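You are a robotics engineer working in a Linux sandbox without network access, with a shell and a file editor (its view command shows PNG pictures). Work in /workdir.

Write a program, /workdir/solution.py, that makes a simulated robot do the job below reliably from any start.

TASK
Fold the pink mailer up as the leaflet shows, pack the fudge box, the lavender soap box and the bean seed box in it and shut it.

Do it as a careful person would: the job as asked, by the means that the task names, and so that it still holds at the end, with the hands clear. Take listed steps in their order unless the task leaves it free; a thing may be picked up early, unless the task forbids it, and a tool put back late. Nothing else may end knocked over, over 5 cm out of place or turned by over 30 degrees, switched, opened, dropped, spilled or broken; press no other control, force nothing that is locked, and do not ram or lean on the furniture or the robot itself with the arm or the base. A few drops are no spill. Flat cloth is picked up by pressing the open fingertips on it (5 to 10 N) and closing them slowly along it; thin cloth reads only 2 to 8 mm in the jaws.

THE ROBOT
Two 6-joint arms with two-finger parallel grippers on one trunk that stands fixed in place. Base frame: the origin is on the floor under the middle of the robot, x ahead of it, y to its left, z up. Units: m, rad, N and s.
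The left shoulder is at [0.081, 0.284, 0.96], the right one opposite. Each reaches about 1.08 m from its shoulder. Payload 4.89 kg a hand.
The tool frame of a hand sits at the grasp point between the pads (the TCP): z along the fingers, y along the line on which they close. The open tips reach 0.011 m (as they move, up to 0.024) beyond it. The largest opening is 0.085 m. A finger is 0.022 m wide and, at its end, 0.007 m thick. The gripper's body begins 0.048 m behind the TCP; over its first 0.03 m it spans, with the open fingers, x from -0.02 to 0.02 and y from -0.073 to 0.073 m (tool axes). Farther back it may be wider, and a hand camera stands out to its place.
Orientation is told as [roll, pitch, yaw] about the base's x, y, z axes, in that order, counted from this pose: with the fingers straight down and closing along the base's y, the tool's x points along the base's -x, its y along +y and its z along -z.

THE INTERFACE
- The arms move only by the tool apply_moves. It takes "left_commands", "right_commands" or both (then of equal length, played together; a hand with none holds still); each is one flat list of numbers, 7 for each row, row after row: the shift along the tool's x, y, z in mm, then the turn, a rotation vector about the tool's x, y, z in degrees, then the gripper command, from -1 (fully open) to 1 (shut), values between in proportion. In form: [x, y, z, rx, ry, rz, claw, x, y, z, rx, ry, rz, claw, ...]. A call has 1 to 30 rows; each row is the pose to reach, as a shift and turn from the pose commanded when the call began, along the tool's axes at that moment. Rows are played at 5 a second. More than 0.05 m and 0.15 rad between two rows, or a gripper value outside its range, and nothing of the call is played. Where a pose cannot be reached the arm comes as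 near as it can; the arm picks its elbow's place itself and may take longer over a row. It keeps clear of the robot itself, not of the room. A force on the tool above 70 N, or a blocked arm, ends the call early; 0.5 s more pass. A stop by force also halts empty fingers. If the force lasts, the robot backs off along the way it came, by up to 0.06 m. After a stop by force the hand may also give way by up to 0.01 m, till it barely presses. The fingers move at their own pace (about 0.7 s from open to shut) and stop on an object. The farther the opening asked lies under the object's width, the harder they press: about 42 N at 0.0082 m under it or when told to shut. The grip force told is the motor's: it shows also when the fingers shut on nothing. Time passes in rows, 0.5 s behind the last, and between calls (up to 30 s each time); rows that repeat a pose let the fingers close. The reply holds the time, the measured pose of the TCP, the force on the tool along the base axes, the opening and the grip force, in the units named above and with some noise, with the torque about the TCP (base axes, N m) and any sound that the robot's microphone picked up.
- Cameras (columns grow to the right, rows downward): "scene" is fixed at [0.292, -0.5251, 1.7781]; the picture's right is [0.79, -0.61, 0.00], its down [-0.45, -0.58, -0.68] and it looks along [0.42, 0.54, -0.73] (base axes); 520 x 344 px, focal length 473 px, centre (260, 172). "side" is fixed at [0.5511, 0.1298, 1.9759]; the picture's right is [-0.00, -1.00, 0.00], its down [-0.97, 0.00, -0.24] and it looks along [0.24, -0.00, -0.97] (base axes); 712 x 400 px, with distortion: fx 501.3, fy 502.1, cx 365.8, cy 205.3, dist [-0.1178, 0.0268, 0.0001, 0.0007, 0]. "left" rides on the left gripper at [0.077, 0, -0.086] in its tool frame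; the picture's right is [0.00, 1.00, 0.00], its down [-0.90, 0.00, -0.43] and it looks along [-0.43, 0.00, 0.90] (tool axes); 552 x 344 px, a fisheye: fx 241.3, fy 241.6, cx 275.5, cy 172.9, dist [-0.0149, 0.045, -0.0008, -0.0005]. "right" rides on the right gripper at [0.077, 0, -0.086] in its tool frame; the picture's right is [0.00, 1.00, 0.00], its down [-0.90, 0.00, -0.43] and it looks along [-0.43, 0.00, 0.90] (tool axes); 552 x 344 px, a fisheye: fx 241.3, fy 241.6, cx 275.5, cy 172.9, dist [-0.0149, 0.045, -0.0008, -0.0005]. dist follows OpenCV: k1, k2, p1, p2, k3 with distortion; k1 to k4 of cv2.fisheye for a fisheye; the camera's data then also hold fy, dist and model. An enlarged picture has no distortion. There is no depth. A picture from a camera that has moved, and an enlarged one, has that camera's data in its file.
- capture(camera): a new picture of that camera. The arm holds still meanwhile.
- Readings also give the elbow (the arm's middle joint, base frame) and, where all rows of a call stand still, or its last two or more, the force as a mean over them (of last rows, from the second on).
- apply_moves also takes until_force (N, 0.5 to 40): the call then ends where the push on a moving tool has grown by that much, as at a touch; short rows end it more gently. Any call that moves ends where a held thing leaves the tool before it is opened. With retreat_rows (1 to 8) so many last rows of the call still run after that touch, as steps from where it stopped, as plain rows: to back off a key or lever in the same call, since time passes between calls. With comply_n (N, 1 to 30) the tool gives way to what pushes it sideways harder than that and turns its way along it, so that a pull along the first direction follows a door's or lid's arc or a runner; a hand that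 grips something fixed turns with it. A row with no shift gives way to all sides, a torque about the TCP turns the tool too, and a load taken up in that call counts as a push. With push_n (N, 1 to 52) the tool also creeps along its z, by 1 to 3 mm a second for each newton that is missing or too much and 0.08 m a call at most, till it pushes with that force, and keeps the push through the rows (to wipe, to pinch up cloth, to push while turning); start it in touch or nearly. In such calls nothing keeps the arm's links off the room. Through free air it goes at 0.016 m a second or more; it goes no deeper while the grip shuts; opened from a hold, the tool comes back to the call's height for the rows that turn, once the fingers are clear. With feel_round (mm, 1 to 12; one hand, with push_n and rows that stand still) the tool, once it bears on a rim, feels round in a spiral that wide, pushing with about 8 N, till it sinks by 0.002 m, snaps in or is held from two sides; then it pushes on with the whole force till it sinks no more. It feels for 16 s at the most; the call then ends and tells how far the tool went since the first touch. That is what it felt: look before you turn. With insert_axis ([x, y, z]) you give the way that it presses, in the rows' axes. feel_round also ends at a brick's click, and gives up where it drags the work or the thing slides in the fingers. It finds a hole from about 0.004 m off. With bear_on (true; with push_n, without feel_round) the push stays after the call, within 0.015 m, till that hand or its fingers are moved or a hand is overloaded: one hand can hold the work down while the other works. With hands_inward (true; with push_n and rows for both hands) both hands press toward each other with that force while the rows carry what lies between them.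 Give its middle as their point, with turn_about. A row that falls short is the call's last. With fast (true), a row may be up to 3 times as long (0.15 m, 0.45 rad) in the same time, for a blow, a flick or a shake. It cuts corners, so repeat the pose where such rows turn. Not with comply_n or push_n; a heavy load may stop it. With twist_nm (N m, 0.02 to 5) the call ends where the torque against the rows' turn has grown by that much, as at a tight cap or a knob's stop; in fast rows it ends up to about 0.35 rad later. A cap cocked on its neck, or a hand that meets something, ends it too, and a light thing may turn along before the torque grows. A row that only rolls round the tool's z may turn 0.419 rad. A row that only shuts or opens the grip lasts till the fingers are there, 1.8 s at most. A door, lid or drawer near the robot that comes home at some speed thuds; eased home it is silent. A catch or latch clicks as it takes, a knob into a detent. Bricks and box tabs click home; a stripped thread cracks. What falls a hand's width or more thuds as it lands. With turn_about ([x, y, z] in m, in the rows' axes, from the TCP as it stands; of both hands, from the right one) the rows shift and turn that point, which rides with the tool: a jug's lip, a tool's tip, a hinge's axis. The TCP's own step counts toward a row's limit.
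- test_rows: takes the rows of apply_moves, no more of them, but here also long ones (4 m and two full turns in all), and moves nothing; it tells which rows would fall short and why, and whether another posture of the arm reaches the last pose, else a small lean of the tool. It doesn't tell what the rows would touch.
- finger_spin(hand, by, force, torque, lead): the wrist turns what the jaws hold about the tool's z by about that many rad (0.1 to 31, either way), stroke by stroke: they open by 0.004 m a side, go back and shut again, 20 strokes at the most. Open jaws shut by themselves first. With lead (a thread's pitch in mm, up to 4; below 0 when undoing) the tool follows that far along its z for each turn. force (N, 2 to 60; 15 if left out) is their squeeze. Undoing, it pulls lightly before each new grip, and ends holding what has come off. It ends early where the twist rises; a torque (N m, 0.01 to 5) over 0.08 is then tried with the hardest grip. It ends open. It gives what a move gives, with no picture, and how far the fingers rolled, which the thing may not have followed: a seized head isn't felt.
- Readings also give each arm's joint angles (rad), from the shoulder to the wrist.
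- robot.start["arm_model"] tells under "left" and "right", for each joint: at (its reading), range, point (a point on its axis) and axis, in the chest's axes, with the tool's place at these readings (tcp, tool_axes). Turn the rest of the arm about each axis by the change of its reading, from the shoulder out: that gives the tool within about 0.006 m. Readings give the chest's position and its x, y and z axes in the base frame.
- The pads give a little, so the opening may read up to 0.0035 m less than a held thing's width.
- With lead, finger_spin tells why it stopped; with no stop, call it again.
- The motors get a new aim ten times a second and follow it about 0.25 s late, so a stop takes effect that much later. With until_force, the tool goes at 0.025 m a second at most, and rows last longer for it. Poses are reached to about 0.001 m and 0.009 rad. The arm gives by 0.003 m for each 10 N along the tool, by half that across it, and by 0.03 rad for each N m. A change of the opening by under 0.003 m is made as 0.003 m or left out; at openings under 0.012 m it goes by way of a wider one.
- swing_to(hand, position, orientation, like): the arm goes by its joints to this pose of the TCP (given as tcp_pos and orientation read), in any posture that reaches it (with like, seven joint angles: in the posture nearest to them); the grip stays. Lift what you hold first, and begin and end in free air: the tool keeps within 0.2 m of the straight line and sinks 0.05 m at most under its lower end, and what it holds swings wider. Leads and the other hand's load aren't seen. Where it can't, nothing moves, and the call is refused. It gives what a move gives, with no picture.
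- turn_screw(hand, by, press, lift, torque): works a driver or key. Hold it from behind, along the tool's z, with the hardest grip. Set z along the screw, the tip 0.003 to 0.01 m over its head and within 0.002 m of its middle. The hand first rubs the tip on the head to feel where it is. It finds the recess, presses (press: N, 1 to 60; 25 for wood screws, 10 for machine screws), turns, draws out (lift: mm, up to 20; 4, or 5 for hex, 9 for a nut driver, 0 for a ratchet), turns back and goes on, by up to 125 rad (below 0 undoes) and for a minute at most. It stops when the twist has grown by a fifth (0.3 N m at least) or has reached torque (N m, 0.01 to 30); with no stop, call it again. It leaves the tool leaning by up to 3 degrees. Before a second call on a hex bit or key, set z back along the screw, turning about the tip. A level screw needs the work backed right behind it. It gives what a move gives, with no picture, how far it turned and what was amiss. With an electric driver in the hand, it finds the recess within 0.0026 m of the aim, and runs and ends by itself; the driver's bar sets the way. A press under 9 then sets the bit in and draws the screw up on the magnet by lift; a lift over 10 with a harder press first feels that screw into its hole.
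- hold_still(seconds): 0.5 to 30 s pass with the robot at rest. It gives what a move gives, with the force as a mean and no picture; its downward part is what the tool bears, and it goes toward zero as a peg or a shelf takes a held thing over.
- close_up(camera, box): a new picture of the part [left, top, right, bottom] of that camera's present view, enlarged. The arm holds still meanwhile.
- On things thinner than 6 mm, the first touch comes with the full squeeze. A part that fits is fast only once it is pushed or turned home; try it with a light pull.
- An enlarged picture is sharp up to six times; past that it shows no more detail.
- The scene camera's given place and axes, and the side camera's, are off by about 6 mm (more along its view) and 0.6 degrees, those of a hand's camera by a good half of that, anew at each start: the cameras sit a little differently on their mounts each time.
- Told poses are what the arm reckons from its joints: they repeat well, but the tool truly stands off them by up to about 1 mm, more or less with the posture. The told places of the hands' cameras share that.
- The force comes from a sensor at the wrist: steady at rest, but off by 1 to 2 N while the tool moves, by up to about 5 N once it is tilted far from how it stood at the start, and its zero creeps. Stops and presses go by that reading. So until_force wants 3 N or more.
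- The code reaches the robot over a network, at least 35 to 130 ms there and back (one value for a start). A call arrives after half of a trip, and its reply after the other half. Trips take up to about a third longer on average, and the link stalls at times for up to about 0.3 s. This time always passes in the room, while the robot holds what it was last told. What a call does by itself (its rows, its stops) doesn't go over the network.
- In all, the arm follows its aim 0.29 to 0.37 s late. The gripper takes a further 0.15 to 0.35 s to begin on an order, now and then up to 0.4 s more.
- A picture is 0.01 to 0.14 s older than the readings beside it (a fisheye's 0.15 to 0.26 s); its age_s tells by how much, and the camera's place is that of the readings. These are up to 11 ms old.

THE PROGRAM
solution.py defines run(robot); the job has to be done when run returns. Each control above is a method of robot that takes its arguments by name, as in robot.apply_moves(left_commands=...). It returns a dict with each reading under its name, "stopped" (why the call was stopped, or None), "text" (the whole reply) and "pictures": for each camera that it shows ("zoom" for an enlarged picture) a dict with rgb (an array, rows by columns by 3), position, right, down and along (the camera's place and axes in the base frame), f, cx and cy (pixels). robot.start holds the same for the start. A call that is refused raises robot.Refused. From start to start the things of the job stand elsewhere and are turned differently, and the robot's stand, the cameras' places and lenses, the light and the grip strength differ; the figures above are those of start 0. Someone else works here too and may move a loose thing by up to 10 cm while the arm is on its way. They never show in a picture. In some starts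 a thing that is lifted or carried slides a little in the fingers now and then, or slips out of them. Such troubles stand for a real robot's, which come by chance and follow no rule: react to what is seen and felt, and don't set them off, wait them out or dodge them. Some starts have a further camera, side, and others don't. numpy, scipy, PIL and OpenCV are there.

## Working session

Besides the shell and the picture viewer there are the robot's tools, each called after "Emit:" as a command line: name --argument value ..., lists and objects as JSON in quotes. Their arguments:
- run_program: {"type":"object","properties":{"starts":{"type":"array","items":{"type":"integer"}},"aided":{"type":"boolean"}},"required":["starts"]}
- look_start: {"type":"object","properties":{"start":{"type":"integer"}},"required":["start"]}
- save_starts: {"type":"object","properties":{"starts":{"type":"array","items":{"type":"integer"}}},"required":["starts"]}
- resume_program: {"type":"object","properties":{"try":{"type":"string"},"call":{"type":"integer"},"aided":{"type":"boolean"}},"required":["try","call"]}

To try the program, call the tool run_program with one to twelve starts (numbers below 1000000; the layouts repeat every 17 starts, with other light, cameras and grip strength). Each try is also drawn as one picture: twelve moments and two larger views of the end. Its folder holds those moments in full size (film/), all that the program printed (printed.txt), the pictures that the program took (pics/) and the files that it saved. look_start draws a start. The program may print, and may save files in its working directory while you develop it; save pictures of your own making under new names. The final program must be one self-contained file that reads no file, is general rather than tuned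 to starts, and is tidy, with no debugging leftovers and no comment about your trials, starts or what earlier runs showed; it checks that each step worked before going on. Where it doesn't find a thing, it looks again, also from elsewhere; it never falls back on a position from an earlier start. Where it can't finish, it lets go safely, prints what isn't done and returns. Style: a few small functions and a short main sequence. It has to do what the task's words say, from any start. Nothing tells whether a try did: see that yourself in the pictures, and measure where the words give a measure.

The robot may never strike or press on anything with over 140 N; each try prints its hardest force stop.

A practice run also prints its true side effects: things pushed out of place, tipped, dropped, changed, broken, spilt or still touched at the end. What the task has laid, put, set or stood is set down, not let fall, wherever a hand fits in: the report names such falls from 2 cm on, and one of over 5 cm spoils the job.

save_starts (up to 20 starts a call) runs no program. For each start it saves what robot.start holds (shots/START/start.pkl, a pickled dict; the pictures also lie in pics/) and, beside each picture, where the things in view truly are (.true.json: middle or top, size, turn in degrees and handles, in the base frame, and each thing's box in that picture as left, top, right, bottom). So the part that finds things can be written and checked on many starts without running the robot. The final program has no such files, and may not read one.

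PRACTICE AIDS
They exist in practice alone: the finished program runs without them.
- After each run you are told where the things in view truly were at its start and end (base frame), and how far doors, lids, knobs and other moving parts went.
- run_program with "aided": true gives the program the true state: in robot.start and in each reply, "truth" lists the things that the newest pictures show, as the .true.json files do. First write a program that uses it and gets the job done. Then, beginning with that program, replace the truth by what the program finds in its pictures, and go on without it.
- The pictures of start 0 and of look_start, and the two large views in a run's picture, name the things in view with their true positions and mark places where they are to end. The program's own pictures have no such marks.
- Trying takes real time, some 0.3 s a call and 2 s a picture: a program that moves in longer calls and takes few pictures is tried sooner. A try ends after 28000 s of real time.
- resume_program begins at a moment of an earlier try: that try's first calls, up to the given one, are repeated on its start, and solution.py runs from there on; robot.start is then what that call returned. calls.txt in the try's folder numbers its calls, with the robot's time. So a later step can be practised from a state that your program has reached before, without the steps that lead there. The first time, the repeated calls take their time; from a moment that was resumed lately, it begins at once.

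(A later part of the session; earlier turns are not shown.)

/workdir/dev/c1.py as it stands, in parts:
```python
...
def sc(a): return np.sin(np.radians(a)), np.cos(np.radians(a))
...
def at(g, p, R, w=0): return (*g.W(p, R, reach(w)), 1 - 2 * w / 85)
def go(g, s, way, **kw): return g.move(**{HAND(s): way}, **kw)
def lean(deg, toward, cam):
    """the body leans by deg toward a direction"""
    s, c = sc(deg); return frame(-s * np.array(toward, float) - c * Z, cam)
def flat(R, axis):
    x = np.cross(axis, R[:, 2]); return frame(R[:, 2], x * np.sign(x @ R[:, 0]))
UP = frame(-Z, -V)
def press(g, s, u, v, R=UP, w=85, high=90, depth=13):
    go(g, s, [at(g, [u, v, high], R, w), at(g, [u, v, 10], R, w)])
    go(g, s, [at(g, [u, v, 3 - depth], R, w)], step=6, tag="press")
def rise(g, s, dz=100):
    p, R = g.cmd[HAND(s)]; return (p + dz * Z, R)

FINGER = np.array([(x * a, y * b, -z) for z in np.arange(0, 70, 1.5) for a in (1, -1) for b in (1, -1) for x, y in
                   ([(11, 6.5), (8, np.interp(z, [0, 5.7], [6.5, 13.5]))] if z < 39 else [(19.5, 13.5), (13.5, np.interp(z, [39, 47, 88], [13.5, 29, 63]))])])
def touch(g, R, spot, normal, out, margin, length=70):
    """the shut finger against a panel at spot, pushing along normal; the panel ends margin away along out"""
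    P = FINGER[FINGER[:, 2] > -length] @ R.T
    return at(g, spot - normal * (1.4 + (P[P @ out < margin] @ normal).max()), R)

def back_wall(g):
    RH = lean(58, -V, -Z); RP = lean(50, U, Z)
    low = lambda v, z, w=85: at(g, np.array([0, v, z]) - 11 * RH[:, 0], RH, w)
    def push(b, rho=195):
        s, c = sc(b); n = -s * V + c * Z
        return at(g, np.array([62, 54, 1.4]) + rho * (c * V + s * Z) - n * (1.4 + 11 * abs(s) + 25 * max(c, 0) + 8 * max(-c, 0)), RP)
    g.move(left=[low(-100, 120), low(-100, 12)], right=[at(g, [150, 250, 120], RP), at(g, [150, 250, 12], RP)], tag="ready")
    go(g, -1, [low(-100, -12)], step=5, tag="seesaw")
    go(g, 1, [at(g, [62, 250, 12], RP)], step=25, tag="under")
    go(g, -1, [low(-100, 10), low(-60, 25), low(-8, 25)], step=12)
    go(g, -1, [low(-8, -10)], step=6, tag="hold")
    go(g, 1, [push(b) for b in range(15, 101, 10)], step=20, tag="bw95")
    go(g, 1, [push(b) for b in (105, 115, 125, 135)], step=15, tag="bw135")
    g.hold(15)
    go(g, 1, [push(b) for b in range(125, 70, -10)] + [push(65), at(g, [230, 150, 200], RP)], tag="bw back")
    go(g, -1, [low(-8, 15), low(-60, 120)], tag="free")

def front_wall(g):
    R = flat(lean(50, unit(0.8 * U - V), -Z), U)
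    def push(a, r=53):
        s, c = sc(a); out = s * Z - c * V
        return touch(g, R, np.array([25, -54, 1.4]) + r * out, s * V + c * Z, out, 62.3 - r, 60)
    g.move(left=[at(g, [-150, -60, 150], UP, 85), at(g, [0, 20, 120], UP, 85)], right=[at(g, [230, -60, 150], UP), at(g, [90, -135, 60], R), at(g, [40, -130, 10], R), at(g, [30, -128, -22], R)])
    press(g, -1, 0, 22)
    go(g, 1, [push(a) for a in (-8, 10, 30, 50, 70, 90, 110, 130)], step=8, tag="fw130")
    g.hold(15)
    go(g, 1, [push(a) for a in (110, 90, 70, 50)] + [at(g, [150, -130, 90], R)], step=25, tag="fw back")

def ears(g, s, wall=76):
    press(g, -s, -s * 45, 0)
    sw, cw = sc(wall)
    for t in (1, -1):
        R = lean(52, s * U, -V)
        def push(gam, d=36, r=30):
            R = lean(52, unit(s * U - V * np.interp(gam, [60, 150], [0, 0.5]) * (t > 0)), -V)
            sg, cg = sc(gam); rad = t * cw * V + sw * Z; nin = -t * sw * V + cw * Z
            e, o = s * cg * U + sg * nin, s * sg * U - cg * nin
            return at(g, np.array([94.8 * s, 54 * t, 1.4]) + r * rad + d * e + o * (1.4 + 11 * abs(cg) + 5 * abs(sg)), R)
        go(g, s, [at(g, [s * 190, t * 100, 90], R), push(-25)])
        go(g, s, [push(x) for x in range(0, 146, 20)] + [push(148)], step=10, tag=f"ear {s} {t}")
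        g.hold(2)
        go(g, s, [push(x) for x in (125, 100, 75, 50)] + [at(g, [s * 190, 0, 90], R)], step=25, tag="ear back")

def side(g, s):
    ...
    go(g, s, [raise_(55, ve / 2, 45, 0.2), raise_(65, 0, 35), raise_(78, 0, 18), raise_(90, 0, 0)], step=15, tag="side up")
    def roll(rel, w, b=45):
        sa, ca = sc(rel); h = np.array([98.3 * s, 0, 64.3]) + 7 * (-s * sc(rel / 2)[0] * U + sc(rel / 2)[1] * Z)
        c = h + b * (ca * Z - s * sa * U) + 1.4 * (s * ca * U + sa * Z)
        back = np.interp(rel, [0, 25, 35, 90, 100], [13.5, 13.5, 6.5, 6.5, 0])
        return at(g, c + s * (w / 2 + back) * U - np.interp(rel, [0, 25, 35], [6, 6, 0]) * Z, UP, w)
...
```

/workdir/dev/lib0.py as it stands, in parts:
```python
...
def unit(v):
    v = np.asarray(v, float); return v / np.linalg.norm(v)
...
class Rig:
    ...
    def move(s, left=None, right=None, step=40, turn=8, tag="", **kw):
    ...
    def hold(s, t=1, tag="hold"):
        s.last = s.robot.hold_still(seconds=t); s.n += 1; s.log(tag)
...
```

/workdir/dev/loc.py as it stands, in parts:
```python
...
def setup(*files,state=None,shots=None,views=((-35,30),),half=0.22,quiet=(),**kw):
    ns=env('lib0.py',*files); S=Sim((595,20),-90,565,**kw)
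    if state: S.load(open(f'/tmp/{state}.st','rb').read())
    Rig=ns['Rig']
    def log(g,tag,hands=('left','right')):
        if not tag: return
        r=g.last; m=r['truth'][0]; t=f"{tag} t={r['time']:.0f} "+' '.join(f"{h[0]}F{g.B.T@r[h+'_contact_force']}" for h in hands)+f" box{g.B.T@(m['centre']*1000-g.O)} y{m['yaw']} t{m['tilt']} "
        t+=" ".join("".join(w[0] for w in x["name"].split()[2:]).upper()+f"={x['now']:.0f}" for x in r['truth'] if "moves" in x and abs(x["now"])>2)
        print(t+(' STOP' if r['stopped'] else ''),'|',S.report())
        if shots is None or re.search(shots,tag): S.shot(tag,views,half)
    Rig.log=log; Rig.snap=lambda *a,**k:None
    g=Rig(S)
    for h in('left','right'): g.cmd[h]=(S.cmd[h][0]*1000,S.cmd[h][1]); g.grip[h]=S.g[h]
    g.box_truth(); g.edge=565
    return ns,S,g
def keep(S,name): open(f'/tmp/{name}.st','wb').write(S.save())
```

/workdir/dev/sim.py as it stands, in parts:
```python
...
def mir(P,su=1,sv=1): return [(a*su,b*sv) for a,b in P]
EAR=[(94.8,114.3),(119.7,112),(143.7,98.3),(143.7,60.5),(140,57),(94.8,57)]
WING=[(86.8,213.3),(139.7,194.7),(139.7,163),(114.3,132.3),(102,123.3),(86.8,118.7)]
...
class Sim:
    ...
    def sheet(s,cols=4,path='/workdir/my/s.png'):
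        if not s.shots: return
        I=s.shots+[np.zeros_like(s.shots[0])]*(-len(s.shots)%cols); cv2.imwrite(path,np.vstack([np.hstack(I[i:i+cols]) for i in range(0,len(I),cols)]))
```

Emit:
resume_program --try "016_start10" --call 15 --aided true

```text
start 10: the program ran to its end; ended at 157 s after 35 calls; force stops 0; side effects: gift mailer is still touched; gift mailer left side is still touched; picture: runs/020_start10/film.png
truly, at the start (base frame, m): pink mailer middle [0.731, 0.028, 0.741], turned -87.0 degrees; fudge box middle [0.695, 0.374, 0.749], turned 166.0 degrees; pink mailer inside top [0.735, 0.028, 0.743], turned -87.0 degrees; lavender soap box middle [0.653, -0.233, 0.749], turned 126.0 degrees; bean seed box middle [0.785, -0.421, 0.749], turned -78.0 degrees; pink mailer left inner wall middle [0.721, 0.227, 0.741], turned to 0.0 degrees (shut 90.0, open 0.0); pink mailer left front ear middle [0.641, 0.142, 0.741], turned to -0.0 degrees (shut 90.0, open 0.0); pink mailer left wall top middle [0.722, 0.192, 0.741], turned to 0.0 degrees (shut 90.0, open 0.0); pink mailer left outer wall middle [0.724, 0.158, 0.741], turned to -0.0 degrees (shut 90.0, open 0.0); pink mailer left back ear middle [0.809, 0.151, 0.741], turned to 0.0 degrees (shut 90.0, open 0.0); pink mailer front wall middle [0.646, 0.023, 0.741], turned to 0.0 degrees (shut 90.0, open 0.0); pink mailer right inner wall middle [0.742, -0.171, 0.741], turned to 0.0 degrees (shut 90.0, open 0.0); pink mailer right front ear middle [0.654, -0.095, 0.741], turned to -0.0 degrees (shut 90.0, open 0.0); pink mailer right wall top middle [0.74, -0.137, 0.741], turned to 0.0 degrees (shut 90.0, open 0.0); pink mailer right outer wall middle [0.738, -0.102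, 0.741], turned to -0.0 degrees (shut 90.0, open 0.0); pink mailer back wall middle [0.817, 0.032, 0.741], turned to -0.0 degrees (shut 90.0, open 0.0)
truly, at the end (base frame, m): pink mailer middle [0.639, 0.033, 0.741], turned -74.0 degrees; fudge box middle [0.695, 0.374, 0.749], turned 166.0 degrees; pink mailer inside top [0.642, 0.034, 0.743], turned -74.0 degrees; lavender soap box middle [0.648, -0.236, 0.749], turned 136.0 degrees; bean seed box middle [0.785, -0.421, 0.749], turned -78.0 degrees; pink mailer left outer wall middle [0.602, 0.158, 0.741], turned to -0.0 degrees (shut 90.0, open 0.0); pink mailer left wall top middle [0.592, 0.191, 0.742], turned to 0.5 degrees (shut 90.0, open 0.0); pink mailer left front ear middle [0.539, 0.127, 0.768], turned to 0.0 degrees (shut 90.0, open 0.0); pink mailer left back ear middle [0.67, 0.166, 0.769], turned to 0.0 degrees (shut 90.0, open 0.0); pink mailer left inner wall middle [0.582, 0.224, 0.742], turned to 0.0 degrees (shut 90.0, open 0.0); pink mailer front wall middle [0.572, 0.013, 0.769], turned to 60.4 degrees (shut 90.0, open 0.0); pink mailer right front ear middle [0.62, -0.083, 0.778], turned to 61.5 degrees (shut 90.0, open 0.0); pink mailer right inner wall middle [0.681, -0.11, 0.818], turned to 10.2 degrees (shut 90.0, open 0.0); pink mailer back wall middle [0.704, 0.052, 0.77], turned to 63.9 degrees (shut 90.0, open 0.0); pink mailer left lid wing middle [0.707, 0.168, 0.846], turned to 0.0 degrees (shut 90.0, open 0.0); pink mailer right wall top middle [0.681, -0.11, 0.783], turned to 43.1 degrees (shut 90.0, open 0.0)
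truly, parts that move: pink mailer left inner wall turns from 90 (shut) to 0 (open) degrees: 0 at the start, 0 to 0 on the way, 0 at the end; pink mailer left front ear turns from 90 (shut) to 0 (open) degrees: -0 at the start, -0 to -0 on the way, 0 at the end; pink mailer left wall top turns from 90 (shut) to 0 (open) degrees: 0 at the start, -0.1 to 0.5 on the way, 0.5 at the end; pink mailer left outer wall turns from 90 (shut) to 0 (open) degrees: -0 at the start, -0 to 0.4 on the way, -0 at the end; pink mailer left back ear turns from 90 (shut) to 0 (open) degrees: 0 at the start, 0 to 0 on the way, 0 at the end; pink mailer front wall turns from 90 (shut) to 0 (open) degrees: 0 at the start, -1 to 127.3 on the way, 60.4 at the end; pink mailer right inner wall turns from 90 (shut) to 0 (open) degrees: 0 at the start, 0 to 26.6 on the way, 10.2 at the end; pink mailer right front ear turns from 90 (shut) to 0 (open) degrees: -0 at the start, -0 to 138.5 on the way, 61.5 at the end
```

```bash
cd /workdir; dev/last 330
```

```text
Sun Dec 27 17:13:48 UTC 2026
runs/020_start10
#1  t=56/7 | l [ -0.3  19.9 107.6] e[-0.3 -0.1  0.4] F[-0.4 -0.1  0. ] op85.1 | r [  31.5 -127.4  -22. ] e[ 1.5  0.8 -0.2] F[ 0.3 -2.1 -0.1] | box[0. 0. 1.] yaw-90.0 tilt0 L=1 FW=-1 TF=2 BW=73
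#2  t=57/8 | l [-0.6 22.2 -2.6] e[-0.6  0.2  0.2] F[0.2 0.4 0.5] op85.1 | box[0. 0. 1.] yaw-90.0 tilt0 BW=73 FW=-1 L=1
#3 press t=59/11 | l [ -0.2  22.3 -10.1] e[-0.2  0.2 12.7] F[-4.5 -7.  27.7] op85.5 | box[0. 0. 1.] yaw-90.0 tilt0 BW=73 FW=-1 L=1
#5 fw130 t=66/26 | r [ 26.1 -24.9  47.2] e[ 1.1 -0.7  1.4] F[ 0.4 -5.2  1. ] | box[0. 1. 1.] yaw-90.0 tilt0 BW=73 FW=127 L=1
#6 hold t=82/49 | l [  0.2  23.3 -10.2] e[ 0.2  1.2 12.6] F[-1.9 -3.5 26.5] op85.5 | r [ 26.2 -24.6  47.1] e[ 1.2 -0.4  1.3] F[ 1.  -3.2  2.1] | box[0. 1. 1.] yaw-90.0 tilt0 BW=72 FW=127 L=1
#7 fw back t=85/56 | r [ 151.2 -130.5   90.9] e[ 1.2 -0.4  0.6] F[ 0.4 -1.4 -0.7] | box[1. 1. 1.] yaw-90.0 tilt0 BW=72 FW=75 L=1
#8  t=86/57 | l [-1.5 20.9 77.7] e[-0.5 -0.1  0.5] F[ 0.   0.  -0.1] op85.1 | box[-1.  0.  1.] yaw-90.0 tilt0 L=1 BW=72 FW=75 TF=1
#9  t=88/59 | l [-45.4   0.5  -2.4] e[-0.4  0.5  0.4] F[0.  0.1 0.6] op85.1 | box[-1.  0.  1.] yaw-90.0 tilt0 FW=75 BW=72 L=1
#10 press t=89/62 | l [-45.1   0.4 -10.1] e[-0.1  0.3 12.7] F[-4.  -7.9 27.7] op85.5 | box[-1.  0.  1.] yaw-90.0 tilt0 FW=75 BW=72 L=1
#11  t=92/67 | r [123.1  88.3  25.8] e[1.2 0.4 1.7] F[-0.6 -0.5  0.9] | box[0. 0. 1.] yaw-90.0 tilt0 FW=75 BW=72
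#12 ear 1 1 t=96/74 | r [72.7 31.2 38.8] e[ 1.2 -0.6  0.7] F[ 1.5 -1.3  0.7] | box[0. 0. 1.] yaw-90.0 tilt0 RBE=132 FW=75 BW=71
#13 hold t=99/79 | l [-44.8   0.9 -10.1] e[ 0.2  0.8 12.7] F[-3.  -6.4 27.7] op85.5 | r [72.6 31.4 39.5] e[ 1.1 -0.4  1.4] F[ 1.2 -1.1  0.4] | box[0. 0. 1.] yaw-90.0 tilt0 RBE=131 FW=75 BW=70
#14 ear back t=101/83 | r [191.3  -0.   91. ] e[ 1.1 -0.   0.8] F[-0.5  0.1  0.2] | box[0. 0. 1.] yaw-90.0 tilt0 FW=75 BW=68 RBE=73
#15  t=103/87 | r [122.9 -88.3  24.5] e[ 1.  -0.4  0.5] F[-0.4  0.   0.6] | box[0. 0. 1.] yaw-90.0 tilt0 FW=75 BW=68 RBE=73
#16 ear 1 -1 t=108/94 | r [ 72.7 -31.8  39.1] e[ 1.2 -0.1  1. ] F[1.1 0.2 0.2] | box[0. 1. 1.] yaw-90.0 tilt0 RFE=138 RBE=73 FW=72 BW=68
#17 hold t=110/98 | l [-44.4   1.3 -10. ] e[ 0.6  1.2 12.8] F[-1.  -4.9 27.2] op85.5 | r [ 72.8 -31.7  39. ] e[1.3 0.  0.9] F[ 0.4 -0.   0.1] | box[0. 1. 1.] yaw-90.0 tilt0 RFE=138 RBE=73 FW=72 BW=68
#18 ear back t=112/103 | r [191.6  -0.3  90.8] e[ 1.4 -0.3  0.6] F[-1.1 -0.7 -0.1] | box[0. 1. 1.] yaw-90.0 tilt0 FW=70 BW=68 RBE=73 RFE=77
#20  t=114/107 | l [-45.6  -1.1  77.4] e[-0.6 -0.1  0.2] F[-0.5 -0.4 -0.2] op85.1 | box[0. 0. 1.] yaw-90.0 tilt0 FW=70 BW=68 L=1 RBE=73
#21  t=116/108 | l [-100.3    0.8   -2.1] e[-0.3  0.8  0.7] F[-0.  -0.2 -0.2] op85.1 | box[0. 0. 1.] yaw-90.0 tilt0 BW=68 FW=70
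#22 press t=117/110 | l [-100.3    0.6  -10. ] e[-0.3  0.5 12.8] F[-3.3 -8.3 28.6] op85.5 | box[0. 0. 1.] yaw-90.0 tilt0 BW=68 FW=70 RBE=73
#23  t=119/114 | r [246.1 -60.6 -34.3] e[1.  0.5 0.5] F[-0.5 -0.9  0. ] | box[0. 0. 1.] yaw-90.0 tilt0 BW=68 FW=70
#24 under side t=123/123 | r [189.7 -51.4  70.3] e[ 1.5 -0.3  0.2] F[ 0.1 -1.6 -1.3] | box[0. 1. 1.] yaw-90.0 tilt0 RIW=6 RWT=7 RFE=77 BW=68 FW=70 ROW=35
#25 side up t=127/131 | r [114.7  -1.5 114.1] e[ 1.6 -1.5  0.5] F[ 1.6 -3.1 -1.2] | box[-1. 31.  1.] yaw-77.0 tilt0 RIW=7 RWT=8 RFE=87 ROW=84 FW=70 BW=67
#26 roll40 t=129/136 | r [ 77.9  -1.7 106. ] e[ 3.1 -1.7 -0.5] F[ 5.5 -5.6 -0.7] | box[-2. 37.  2.] yaw-75.0 tilt0 RIW=10 RWT=13 RFE=115 ROW=99 FW=68 BW=66
#27 roll85 t=131/141 | r [86.  -0.6 72.2] e[ 0.7 -0.7  2.3] F[ 0.8 -3.3  3. ] op62.9 | box[-3. 40.  1.] yaw-74.0 tilt0 RFE=88 RIW=13 RWT=53 ROW=87 FW=66 RBE=88
#28 roll130 t=134/148 | r [81.1  1.8 45.4] e[3.3 1.5 7.6] F[ 7.5 -2.3 15.1] op55.9 | box[-3. 40.  1.] yaw-74.0 tilt0 RFE=87 RIW=27 RWT=73 ROW=80 FW=77 RBE=86
#29 roll165 t=136/155 | r [90.4 -0.5 34.2] e[-1.1 -0.7  3.8] F[-5.7 -3.1  7.1] op64.8 | box[-3. 40.  1.] yaw-74.0 tilt0 RFE=82 RIW=24 RWT=75 ROW=72 FW=70 RBE=80
#30 pinch t=153/193 | r [94.8  0.3 35.8] e[0.  0.1 5.3] F[-0.6 -3.8  9.6] op59.9 | box[-3. 40.  1.] yaw-73.0 tilt0 RFE=82 RIW=24 RWT=77 ROW=69 FW=67 RBE=78
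#31 open t=156/202 | r [93.8 -0.2 34.7] e[0. 0. 0.] F[-1.2 -0.2  0.5] op31.1 STOP row 1 (right hand): the held thing left the tool; the commanded pose  | box[-3. 40.  1.] yaw-73.0 tilt0 RFE=52 ROW=38 FW=55 RWT=43 RIW=10 RBE=73
#32 off t=157/205 | r [ 94.3  -0.3 133.8] e[ 0.5 -0.  -0.9] F[-0.2  0.2 -1.1] op30.0 | box[-2. 40.  1.] yaw-74.0 tilt0 FW=60 RFE=62 RIW=10 BW=64 RWT=43
023_zoom.png 049_scene.png 050_zoom.png 068_right.png 069_zoom.png 
```

```bash
cd /workdir; dev/mont - 4 0.9 film; ls runs/020_start10/film; sed -n 36,44p runs/020_start10/calls.txt
```

```text
(1080, 2304, 3)
00_49s.png
01_56s.png
02_65s.png
03_88s.png
04_96s.png
05_103s.png
06_110s.png
07_113s.png
08_119s.png
09_134s.png
10_153s.png
11_157s.png
36 114.0 s apply_moves
37 115.6 s apply_moves
38 117.2 s apply_moves
39 119.2 s apply_moves
40 123.3 s apply_moves
41 126.6 s apply_moves
42 128.8 s apply_moves
43 130.8 s apply_moves
44 134.1 s apply_moves
```

View /workdir/runs/020_start10/pics/050_zoom.png

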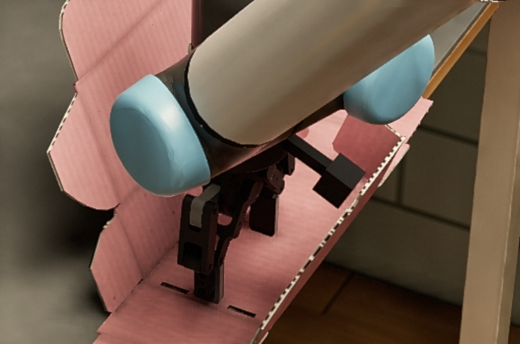

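```bash
cd /workdir; grep -hE "(FW|BW)=1[2-9][0-9]" runs/0{08,09,10,11,12,13,14,15}*/log.txt | sed -E 's/ e\[[^]]*\]//g; s/box\[[^]]*\]//; s/ op85\..//' | cut -c1-210 | head -30; grep -lE "(FW|BW)=1[3-9][0-9]" runs/*/log.txt
```

```text
#8 to 130 t=32/71 | r [ 20.5 -28.2  35.5] F[ 1.6 -8.6  1.6] |  yaw-76.0 tilt0 FW=130
#11 to 150 t=41/90 | r [ 19.9 -20.1  29.2] F[  2.2 -20.6  19.2] |  yaw-76.0 tilt0 FW=145 RFE=-20 LFE=-20
#14 to 175 t=51/111 | r [ 19.1 -12.4  24.1] F[ 0.  -1.   7.4] STOP row 16 (left hand): the force on the tool passed its limit at 70 N (t |  yaw-75.0 tilt0 FW=156 RFE=-67 ROW=1 LFE=-67 LBE=1
#16 to 130 t=75/138 | r [ 17.9 -28.1  35.4] F[ 1.6 -7.1  2.9] |  yaw-87.0 tilt0 FW=128
#17 hold t=95/175 | l [  0.7  36.9 -10.1] F[-0.6 -1.5 27.6] | r [ 17.9 -27.7  35.4] F[ 1.5 -5.8  2.7] |  yaw-87.0 tilt0 FW=128
runs/014_start10/log.txt
```

```bash
cd /workdir; sed -E 's/ e\[[^]]*\]//g; s/ op85\..//' runs/014_start10/log.txt | cut -c1-200 | head -20; cat dev/e10.py
```

```text
#1  t=12/21 | l [ -0.9 -15.5   8.1] F[-0.4 -0.1  0.4] | r [  20.1 -149.8  -25.4] F[ 1.5 -2.2 -0.3] | box[0. 0. 2.] yaw-87.0 tilt0 
#2 press t=14/27 | l [ -0.9 -15.4   6.6] F[-3.2 -7.7 27. ] | r [  19.9 -113.5  -26.2] F[ 0.9 -2.7 -0.6] | box[0. 0. 1.] yaw-87.0 tilt0 
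#3 to 90 t=18/38 | r [ 20.4 -66.   47.4] F[  3.2 -11.1  -4.5] | box[0.2 3.  1. ] yaw-86.0 tilt0 FW=83
     Ft 9.6
#4 to 105 t=20/43 | r [ 20.1 -54.2  47. ] F[  3.1 -19.9  -1.3] | box[-9.1 13.7  1. ] yaw-76.0 tilt0 FW=81
     Ft 17.9
#5 to 40 t=22/50 | r [  20.5 -104.    26.9] F[ 1.  -2.  -0.3] | box[-9.1 13.7  1. ] yaw-76.0 tilt0 FW=42
     Ft 0.0
#6  t=26/56 | l [-0.  42.2 -8.1] F[-0.1 -0.2  0.3] | r [  20.1 -159.5   39.8] F[-0.2 -2.2 -1.2] | box[-0.2 -1.   2. ] yaw-76.0 tilt0 FW=42
#7 press t=27/59 | l [ 0.6 42.6 -9.9] F[-1.8 -4.9 20.6] | box[0. 0. 1.] yaw-76.0 tilt0 FW=42
#8 to 130 t=32/71 | r [ 20.5 -28.2  35.5] F[ 1.6 -8.6  1.6] | box[0. 0. 1.] yaw-76.0 tilt0 FW=130
     Ft 6.4
#9 to 55 t=35/78 | r [ 20.1 -92.6  35.5] F[ 0.3 -1.8 -0.1] | box[0. 0. 1.] yaw-76.0 tilt0 FW=66
     Ft -0.2
#10 hold t=38/82 | l [ 0.5 43.3 -9.9] F[-1.4 -3.1 20.3] | r [ 20.3 -92.6  35.3] F[ 0.4 -1.8  0. ] | box[0. 0. 1.] yaw-76.0 tilt0 FW=66
#11 to 150 t=41/90 | r [ 19.9 -20.1  29.2] F[  2.2 -20.6  19.2] | box[-0.2  3.2  1. ] yaw-76.0 tilt0 FW=145 RFE=-20 LFE=-20
     Ft 26.7
#12 to 70 t=44/97 | r [ 20.  -80.4  41.8] F[ 0.  -1.5 -0.5] | box[-0.2  3.2  1. ] yaw-76.0 tilt0 FW=75 RFE=-9 LFE=-9
     Ft -0.4
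#13 hold t=47/102 | l [  0.4  45.2 -10.1] F[-0.7  1.8 19.1] | r [ 20.  -80.4  41.7] F[ 0.2 -1.3 -0.3] | box[-0.2  3.2  1. ] yaw-76.0 tilt0 FW=75 RFE=-9 LFE=-9
def main(robot):
    g = Rig(robot); g.box_truth()
    def RP(phi):
        s,c=np.sin(np.radians(phi)),np.cos(np.radians(phi)); return frame([0,s,-c],[0,-c,-s])
    RL=frame([0,-0.4,-1],[0,-1,0]); RL=frame([0,-0.2,-1],[0,-1,0])
    RL=frame([0,-0.3,-1],[-0.02,1,0])
    def under(a,phi,r=54,u=20):
        R=RP(phi); ar=np.radians(a); rad=np.array([0,-np.cos(ar),np.sin(ar)]); nrm=np.array([0,-np.sin(ar),-np.cos(ar)])
        off=1.4+max(0,(62.3-r)*np.tan(np.radians(90-phi-a))) if a<90-phi else 1.4
        c=np.array([u,-54,1.4])+rad*r+nrm*off
        return g.W(c+11*R[:,0],R)
    RL=frame([0.35,0,-1],[-1,0,0])
    g.move(left=[(*g.W([0,-15,40],RL),1),g.W([0,-15,8],RL)], right=[g.W([20,-150,-25],RP(45))])
    g.move(left=[g.W([0,-15,-5],RL)], right=[under(-8,45)], step=5, tag="press")
    def go(*A,phi=45):
        g.move(right=[under(a,phi) for a in A], step=8, tag=f"to {A[-1]}")
        a=np.radians(g.ang("FW")); F=g.B.T@g.last["right_contact_force"]-[0.8,-1.9,-0.3]; print("     Ft %.1f"%-(F@[0,np.sin(a),np.cos(a)]))
        if np.linalg.norm(g.meas("right")[0]-g.cmd["right"][0])>15 or g.ang("FW")<1: raise Stop
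    go(10,30,50,70,90); g.box_truth(); go(105); go(85,60,40); g.box_truth()
    RO=frame([0,0,-1],[0,-1,0])
    g.move(left=[g.W([0,-15,30],RL),(*g.W([0,43,30],RO,11),-1),g.W([0,43,5],RO,11)], right=[g.W([20,-160,40],RP(45))])
    g.move(left=[g.W([0,43,-7],RO,11)], step=5, tag="press")
    g.box_truth()
    go(45,60,80,100,115,130,phi=55); g.box_truth(); go(110,90,70,55,phi=55); g.hold(2); g.box_truth()
    go(80,100,120,135,150,phi=55); go(130,110,90,70,phi=55); g.hold(2); g.box_truth()
    go(90,110,130,150,165,175,phi=55); go(150,130,110,90,70,phi=55); g.hold(10)
    g.snap("side",[0,0,30],200)
```

```bash
cd /workdir/dev; sed -i 's/^EAR=\[(94.8,114.3)/EAR=[(97.2,114.1)/; s/(140,57),(94.8,57)\]/(140,57),(97.2,57)]/' sim.py; sed -i 's/Sim((595,20),-90,565/Sim((577,10),-90,565/' loc.py
python3 - <<'E'
s=open('c1.py').read()
a=s.index('def back_wall'); b=s.index('def ears')
s=s[:a]+'''def back_wall(g):
    RH = lean(63, -V, -Z); RP = lean(50, U, Z)
    low = lambda v, z, w=85: at(g, np.array([0, v, z]) - 11 * RH[:, 0], RH, w)
    def push(b, rho=195):
        s, c = sc(b); n = -s * V + c * Z
        return at(g, np.array([62, 54, 1.4]) + rho * (c * V + s * Z) - n * (1.4 + 11 * abs(s) + 25 * max(c, 0) + 8 * max(-c, 0)), RP)
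    g.move(left=[low(-70, 120), low(-70, 12)], right=[at(g, [150, 250, 120], RP), at(g, [150, 250, 12], RP)], tag="ready")
    go(g, -1, [low(-70, -9)], step=5, tag="seesaw")
    go(g, 1, [at(g, [62, 250, 12], RP)], step=25, tag="under")
    go(g, -1, [low(-70, 10), low(-40, 25), low(2, 25)], step=12)
    go(g, -1, [low(2, -11)], step=6, tag="hold")
    go(g, 1, [push(b) for b in range(15, 101, 10)], step=20, tag="bw95")
    go(g, 1, [push(b) for b in (105, 115, 125, 135)], step=15, tag="bw135")
    g.hold(3)
    RB = flat(lean(50, unit(V + 0.3 * U), Z), U)
    def crease(b, r=54):
        s, c = sc(b); out = c * V + s * Z
        return touch(g, RB, np.array([15, 54, 1.4]) + r * out, c * Z - s * V, out, 0, 20)
    go(g, 1, [push(b) for b in range(125, 70, -10)] + [push(60), at(g, [100, 190, 110], RP), crease(50)], tag="bw back")
    go(g, 1, [crease(b) for b in (70, 85, 100, 115, 130)], step=10, tag="bw130")
    go(g, 1, [crease(b) for b in (140, 152)], step=5, tag="bw150")
    g.hold(12)
    go(g, 1, [crease(b) for b in (135, 120, 105, 90, 70)] + [at(g, [200, 130, 130], RB)], step=20, tag="bw off")
    go(g, -1, [low(2, 15), low(-60, 120)], tag="free")

def front_wall(g):
    R = flat(lean(50, unit(1.0 * U - V), -Z), U); RH = lean(12, -V, -V)
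    def push(a, r=53):
        s, c = sc(a); out = s * Z - c * V
        return touch(g, R, np.array([25, -54, 1.4]) + r * out, s * V + c * Z, out, 62.3 - r, 60)
    g.move(left=[at(g, [-150, -60, 150], UP, 85), at(g, [0, 5, 120], RH, 85)], right=[at(g, [230, -60, 150], UP), at(g, [90, -135, 60], R), at(g, [40, -130, 10], R), at(g, [30, -128, -22], R)])
    go(g, -1, [at(g, [0, 28, 12], RH, 85)]); go(g, -1, [at(g, [0, 28, -11], RH, 85)], step=6, tag="press")
    go(g, 1, [push(a) for a in (-8, 10, 30, 50, 70, 90, 110, 130)], step=8, tag="fw130")
    go(g, 1, [push(a) for a in (140, 152)], step=5, tag="fw150")
    g.hold(12)
    go(g, 1, [push(a) for a in (130, 110, 90, 70)] + [at(g, [150, -130, 90], R)], step=20, tag="fw back")

'''+s[b:]
open('c1.py','w').write(s)
E
cat > /tmp/t.py <<'E'
import sys; sys.path.insert(0,'/workdir/dev')
from loc import *
ns,S,g=setup('c1.py',shots='bw back|bw150|fw150',views=((90,10),(-35,30)))
globals().update(ns)
back_wall(g); keep(S,'bw')
front_wall(g); keep(S,'fw')
S.sheet(3)
E
python3 /tmp/t.py 2>&1 | cut -c1-270
```

```text
ready t=4 lF[0. 0. 0.] rF[0. 0. 0.] box[-0.  -0.   1.4] y-90.0 t0  | 
seesaw t=5 lF[-0.   0.2  0.6] box[-0.  -0.5  3.7] y-90.0 t11  | frontW~Lpad:1
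under t=7 rF[0. 0. 0.] box[-0.  -0.6  3.7] y-90.0 t11  | frontW~Lpad:1
hold t=11 lF[-0.  -2.1 36.1] box[-0.1 -0.4  2.6] y-89.9 t6 FW=-10 BW=3 L=2 | frontW~Lpad:1 Rpad~tuck:0 frontW~Lcamera:4 base~Lpad:33
bw95 t=15 rF[ 0.   1.6 -0.5] box[-0.1 -0.8  3.3] y-89.8 t9 FW=-4 BW=78 L=9 | base~Lpad:37 frontW~Lcamera:11 Rpad~tuck:4 Rbacking~tuck:3
bw135 t=18 rF[-0.   1.4  0.6] box[-0.1 -0.9  3. ] y-89.9 t8 FW=-6 BW=121 L=8 | base~Lpad:36 frontW~Lcamera:4 Rbacking~tuck:1 Rpad~tuck:3
hold t=21 lF[-0.1 -4.7 36.6] rF[-0.   1.3  0.6] box[-0.1 -1.   3. ] y-89.9 t8 FW=-6 BW=121 L=8 | 
bw back t=25 rF[0. 0. 0.] box[-0.1 -0.7  2.2] y-89.9 t4 FW=-12 BW=69 | base~Lpad:34 frontW~Lcamera:5 Rpad~tuck:1 Rbacking~tuck:2
bw130 t=28 rF[0.1 6.1 1.8] box[-0.1 -1.   2.8] y-89.9 t7 FW=-7 BW=124 | base~Lpad:35 frontW~Lcamera:10 backW~Rpad:6
bw150 t=29 rF[ 0.8 21.3 11.6] box[-0.1 -1.2  2. ] y-90.0 t3 FW=-13 BW=139 L=-11 RBE=-7 LBE=-7 | base~Lpad:34 frontW~Lcamera:6 backW~Rpad:22 base~Rback ear:14 base~Lback ear:14 Lbackbox~lid:4 Rback ear~RouterW:8 Lback ear~LouterW:8
hold t=41 lF[-0.1 -6.2 34.1] rF[ 0.7 20.5 11.6] box[-0.1 -1.3  2. ] y-90.0 t3 FW=-14 BW=139 L=-11 RBE=-7 LBE=-7 | 
bw off t=45 rF[0. 0. 0.] box[-0.1 -1.3  2.2] y-90.0 t4 FW=-11 BW=83 | base~Rback ear:14 base~Lback ear:14 base~Lpad:35 frontW~Lcamera:17 backW~Rpad:21 Lbackbox~lid:3 Rback ear~RouterW:7 Lback ear~LouterW:7
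free t=47 lF[0. 0. 0.] box[-0.1 -0.5  1.4] y-90.0 t0 BW=83 | base~Lpad:29 frontW~Lcamera:12
press t=53 lF[-0.   0.2 40.4] box[-0.1 -0.5  1.4] y-90.0 t0 BW=83 | base~Lpad:40
fw130 t=60 rF[ 0.  -4.1  1.8] box[-0.1 -0.2  1.4] y-90.0 t0 FW=127 BW=83 | base~Lpad:40 frontW~Rlink:9 frontW~Rpad:6
fw150 t=62 rF[ 0.8 -8.1  7.5] box[-0.1 -0.2  1.3] y-90.0 t0 FW=144 BW=83 RFE=-10 LFE=-10 | base~Lpad:39 frontW~Rpad:11 base~Rfront ear:21 base~Lfront ear:21 Rfront ear~RouterW:10 Lfront ear~LouterW:10
hold t=74 lF[-0.   0.8 39.3] rF[ 0.7 -7.6  7.3] box[-0.1 -0.1  1.3] y-89.9 t0 FW=144 BW=83 RFE=-10 LFE=-10 | 
fw back t=77 rF[0. 0. 0.] box[-0.1 -0.1  1.4] y-90.0 t0 FW=86 BW=83 | base~Rfront ear:21 base~Lfront ear:21 base~Lpad:39 frontW~Rpad:10 Rfront ear~RouterW:10 Lfront ear~LouterW:10
```

```bash
cd /workdir/dev; sed -i 's/Sim((577,10),-90,565/Sim((593,10),-90,565/' loc.py
python3 - <<'E'
s=open('c1.py').read()
s=s.replace("RH = lean(63, -V, -Z)","RH = lean(60, -V, -Z)").replace("low(-70, 120), low(-70, 12)","low(-100, 120), low(-100, 12)").replace("low(-70, -9)","low(-100, -12)").replace("low(-70, 10), low(-40, 25), low(2, 25)","low(-100, 10), low(-60, 25), low(-12, 25)").replace("low(2, -11)","low(-12, -11)").replace("low(2, 15)","low(-12, 15)")
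s=s.replace("""    def crease(b, r=54):
        s, c = sc(b);""","""    def crease(b):
        r = np.interp(b, [100, 152], [58, 50]); s, c = sc(b);""")
a=s.index('def ears')
s=s[:a]+'''def ears(g, s, wall=85):
    RH = lean(12, -V, -V)
    go(g, -s, [at(g, [-s * 45, 5, 60], RH, 85), at(g, [-s * 45, 5, 12], RH, 85)]); go(g, -s, [at(g, [-s * 45, 5, -10], RH, 85)], step=6, tag="press")
    sw, cw = sc(wall)
    for t in (1, -1):
        def push(gam, d, r=26):
            R = lean(52, unit(s * U - V * np.interp(gam, [60, 150], [0, 0.5]) * (t > 0)), -V)
            sg, cg = sc(gam); rad = t * cw * V + sw * Z; nin = -t * sw * V + cw * Z
            e, o = s * cg * U + sg * nin, s * sg * U - cg * nin
            return at(g, np.array([94.8 * s, 54 * t, 1.4]) + r * rad + d * e + o * (1.4 + 11 * abs(cg) + 5 * abs(sg)), R)
        R = push(0, 30)[1]; R = g.B.T @ R
        go(g, s, [at(g, [s * 190, t * 100, 90], R), push(-35, 34)])
        go(g, s, [push(x, np.interp(x, [0, 70, 155], [32, 30, 38])) for x in list(range(0, 146, 20)) + [155]], step=10, tag=f"ear {s} {t}")
        g.hold(3)
        go(g, s, [push(x, d) for x, d in ((135, 40), (115, 42), (95, 44), (65, 44))] + [at(g, [s * 190, 0, 90], R)], step=20, tag="ear back")

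def side(g, s):
    ve = g.edge - g.O[0]
    R = lean(50, unit(-V), -Z)
    def lift(a, r=105):
        sa, ca = sc(a); P = FINGER @ R.T; n = ca * Z - s * sa * U; tip = ve - 9
        return at(g, np.array([98.3 * s, tip, 1.4]) + r * (s * ca * U + sa * Z) - n * (1.4 + (P[P[:, 1] + tip > -51] @ n).max()), R)
    go(g, s, [at(g, [s * 203, -100, 90], R), at(g, [s * 203, -75, -5], R), at(g, [s * 203, -65, -30], R), lift(-4)])
    go(g, s, [lift(a) for a in (0, 10, 25, 40, 55, 70, 85)], step=12, tag="under side")
    go(g, s, [lift(a) for a in (65, 45, 25)] + [at(g, [s * 240, -90, 60], R)], step=25, tag="let go")
    def raise_(a, tilt):
        R = lean(tilt, s * U, -V); sa, ca = sc(a); out = s * ca * U + sa * Z
        return touch(g, R, np.array([98.3 * s, 0, 1.4]) + 112 * out, ca * Z - s * sa * U, out, 17.5, 39)
    go(g, s, [at(g, [s * 260, 0, 50], lean(50, s * U, -V)), raise_(28, 50)], tag="side ready")
    go(g, s, [raise_(45, 47), raise_(55, 42), raise_(65, 33), raise_(78, 18), raise_(90, 0)], step=15, tag="side up")
'''+s[s.index("    def roll(rel"):]
open('c1.py','w').write(s)
E
cat > /tmp/t.py <<'E'
import sys; sys.path.insert(0,'/workdir/dev')
from loc import *
ns,S,g=setup('c1.py',shots='bw150|fw150|under side|side ready|roll130|pinch',views=((-35,30),))
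globals().update(ns)
back_wall(g); keep(S,'bw')
front_wall(g); keep(S,'fw')
go(g,-1,[rise(g,-1)]); ears(g,1); keep(S,'ears1')
go(g,-1,[rise(g,-1)]); press(g,-1,-100,0); keep(S,'pre_side')
side(g,1)
S.sheet(3)
E
python3 /tmp/t.py 2>&1 | grep -v ^hold | cut -c1-250 | tail -n +4
```

```text
bw95 t=15 rF[ 0.1  1.5 -0.5] box[-0.4 -0.3  1.4] y-89.7 t0 BW=88 L=9 | base~Lpad:33 Rpad~tuck:4 Rbacking~tuck:2
bw135 t=18 rF[0.  1.3 0.5] box[-0.4 -0.3  1.4] y-89.7 t0 BW=128 L=8 | base~Lpad:31 Rbacking~tuck:1 Rpad~tuck:1
bw back t=25 rF[0. 0. 0.] box[-0.3 -0.3  1.4] y-89.7 t0 BW=73 | base~Lpad:31 Rpad~tuck:2 Rbacking~tuck:2 right joint3 limit right unreachable
bw130 t=28 rF[0.1 1.9 3.8] box[-0.2 -0.3  1.4] y-89.7 t0 BW=128 | base~Lpad:31 lid~Rpad:4 right joint3 limit
bw150 t=30 rF[ 0.5  6.1 15.6] box[-0.3 -0.3  1.3] y-89.7 t0 BW=141 L=-7 RBE=-9 LBE=-9 | base~Lpad:33 lid~Rpad:4 Rback ear~RouterW:9 base~Rback ear:19 base~Lback ear:19 backW~Rpad:16 Lback ear~LouterW:9 Lbackbox~lid:2 right joint1 limit right joint3 l
bw off t=45 rF[0. 0. 0.] box[-0.2 -0.4  1.4] y-89.7 t0 BW=84 | base~Rback ear:18 base~Lback ear:18 base~Lpad:32 backW~Rpad:15 Lbackbox~lid:2 Rback ear~RouterW:9 Lback ear~LouterW:9 lid~Rpad:3 right joint3 limit
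free t=47 lF[0. 0. 0.] box[-0.2 -0.4  1.4] y-89.7 t0 BW=84 | base~Lpad:28
press t=53 lF[-0.   0.2 40.4] box[-0.2 -0.4  1.4] y-89.7 t0 BW=83 | base~Lpad:40 right joint1 limit right joint3 limit
fw130 t=60 rF[ 0.  -4.1  1.8] box[-0.2 -0.2  1.4] y-89.7 t0 FW=127 BW=83 | base~Lpad:43 frontW~Rlink:2 frontW~Rpad:8 right joint1 limit right joint3 limit
fw150 t=62 rF[ 0.7 -8.   7.5] box[-0.2 -0.1  1.4] y-89.7 t0 FW=143 BW=83 RFE=-10 LFE=-10 | base~Lpad:39 frontW~Rpad:11 Rfront ear~RouterW:10 Lfront ear~LouterW:10 base~Rfront ear:21 base~Lfront ear:21 right joint1 limit right joint3 limit
fw back t=77 rF[0. 0. 0.] box[-0.2 -0.1  1.4] y-89.7 t0 FW=86 BW=83 | base~Rfront ear:21 base~Lfront ear:21 base~Lpad:39 frontW~Rpad:10 Rfront ear~RouterW:10 Lfront ear~LouterW:10 right joint1 limit right joint3 limit
press t=81 lF[ 0.3  0.2 38. ] box[-0.2 -0.1  1.4] y-89.7 t0 FW=86 BW=84 | base~Lpad:38
ear 1 1 t=87 rF[ 2.3 -1.1  0.5] box[-0.1 -1.3  1.4] y-90.5 t0 FW=86 BW=76 RBE=143 | base~Lpad:39 Rback ear~Rpad:12 Lbackbox~lid:0 Rback ear~RouterW:11 right joint1 limit right joint3 limit
ear back t=93 rF[0. 0. 0.] box[-0.2 -1.2  1.4] y-90.4 t0 FW=86 BW=84 RBE=82 | base~Lpad:37 Rback ear~Rpad:2 right joint1 limit right joint3 limit
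ear 1 -1 t=99 rF[  9.1 -12.8   5.7] box[-6.7 12.6  1.4] y-82.2 t0 FW=108 BW=84 RBE=82 | base~Lpad:49 Rfront ear~Rpad:33 Rfront ear~RouterW:31 Lfront ear~LouterW:4 frontW~Llink:15 frontW~Rpad:38 right joint1 limit right joint3 limit
ear back t=104 rF[0. 0. 0.] box[-6.4 19.4  1.4] y-77.2 t0 FW=86 BW=84 RBE=82 | base~Lpad:58 frontW~Llink:14 frontW~Rpad:25 frontW~Lcoupler:9 Rfront ear~Rpad:7 right joint1 limit right joint3 limit
press t=108 lF[-0.4 -0.  32.2] box[-6.3 19.4  1.4] y-77.2 t0 FW=86 BW=84 RBE=82 | base~Lpad:32 LouterW~Lpad:16
under side t=115 rF[0. 0. 0.] box[-6.3 19.4  1.4] y-77.2 t0 FW=86 BW=84 RBE=82 | base~Lpad:16 LouterW~Lpad:16 right joint1 limit right joint3 limit
let go t=118 rF[0. 0. 0.] box[-6.3 19.3  1.4] y-77.2 t0 FW=86 BW=84 RBE=82 | base~Lpad:16 LouterW~Lpad:15 right joint1 limit right joint3 limit
side ready t=120 rF[0. 0. 0.] box[-6.3 19.4  1.4] y-77.2 t0 FW=86 BW=84 RBE=82 | base~Lpad:16 LouterW~Lpad:15 right joint1 limit right joint3 limit
side up t=123 rF[0. 0. 0.] box[-6.3 19.4  1.4] y-77.2 t0 FW=86 BW=84 RBE=82 | base~Lpad:16 LouterW~Lpad:15 right joint1 limit right joint3 limit
roll40 t=125 rF[0. 0. 0.] box[-6.3 19.4  1.4] y-77.2 t0 FW=86 BW=84 RBE=82 | base~Lpad:16 LouterW~Lpad:15 right joint1 limit right joint3 limit
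roll85 t=127 rF[0. 0. 0.] box[-6.3 19.4  1.4] y-77.2 t0 FW=86 BW=84 RBE=82 | base~Lpad:16 LouterW~Lpad:15 right joint1 limit right joint3 limit
roll130 t=129 rF[0. 0. 0.] box[-6.3 19.4  1.4] y-77.2 t0 FW=86 BW=84 RBE=82 | base~Lpad:16 LouterW~Lpad:15 right joint1 limit right joint3 limit
roll165 t=131 rF[-0.  0. -0.] box[-6.3 19.4  1.4] y-77.2 t0 FW=86 BW=84 RBE=82 | base~Lpad:16 LouterW~Lpad:15 right joint1 limit right joint3 limit
pinch t=133 rF[0. 0. 0.] box[-6.3 19.4  1.4] y-77.2 t0 FW=86 BW=84 RBE=82 | base~Lpad:16 LouterW~Lpad:15 right joint1 limit right joint3 limit
open t=134 rF[-0.1  0.4  0.2] box[-6.3 19.4  1.4] y-77.2 t0 FW=83 BW=84 RBE=82 | base~Lpad:16 LouterW~Lpad:15 Rfront ear~Rpad:1 right joint1 limit right joint3 limit
off t=135 rF[0. 0. 0.] box[-6.3 19.3  1.4] y-77.2 t0 FW=86 BW=84 RBE=82 | base~Lpad:16 Rfront ear~Rpad:1 LouterW~Lpad:15 right joint1 limit right joint3 limit
```

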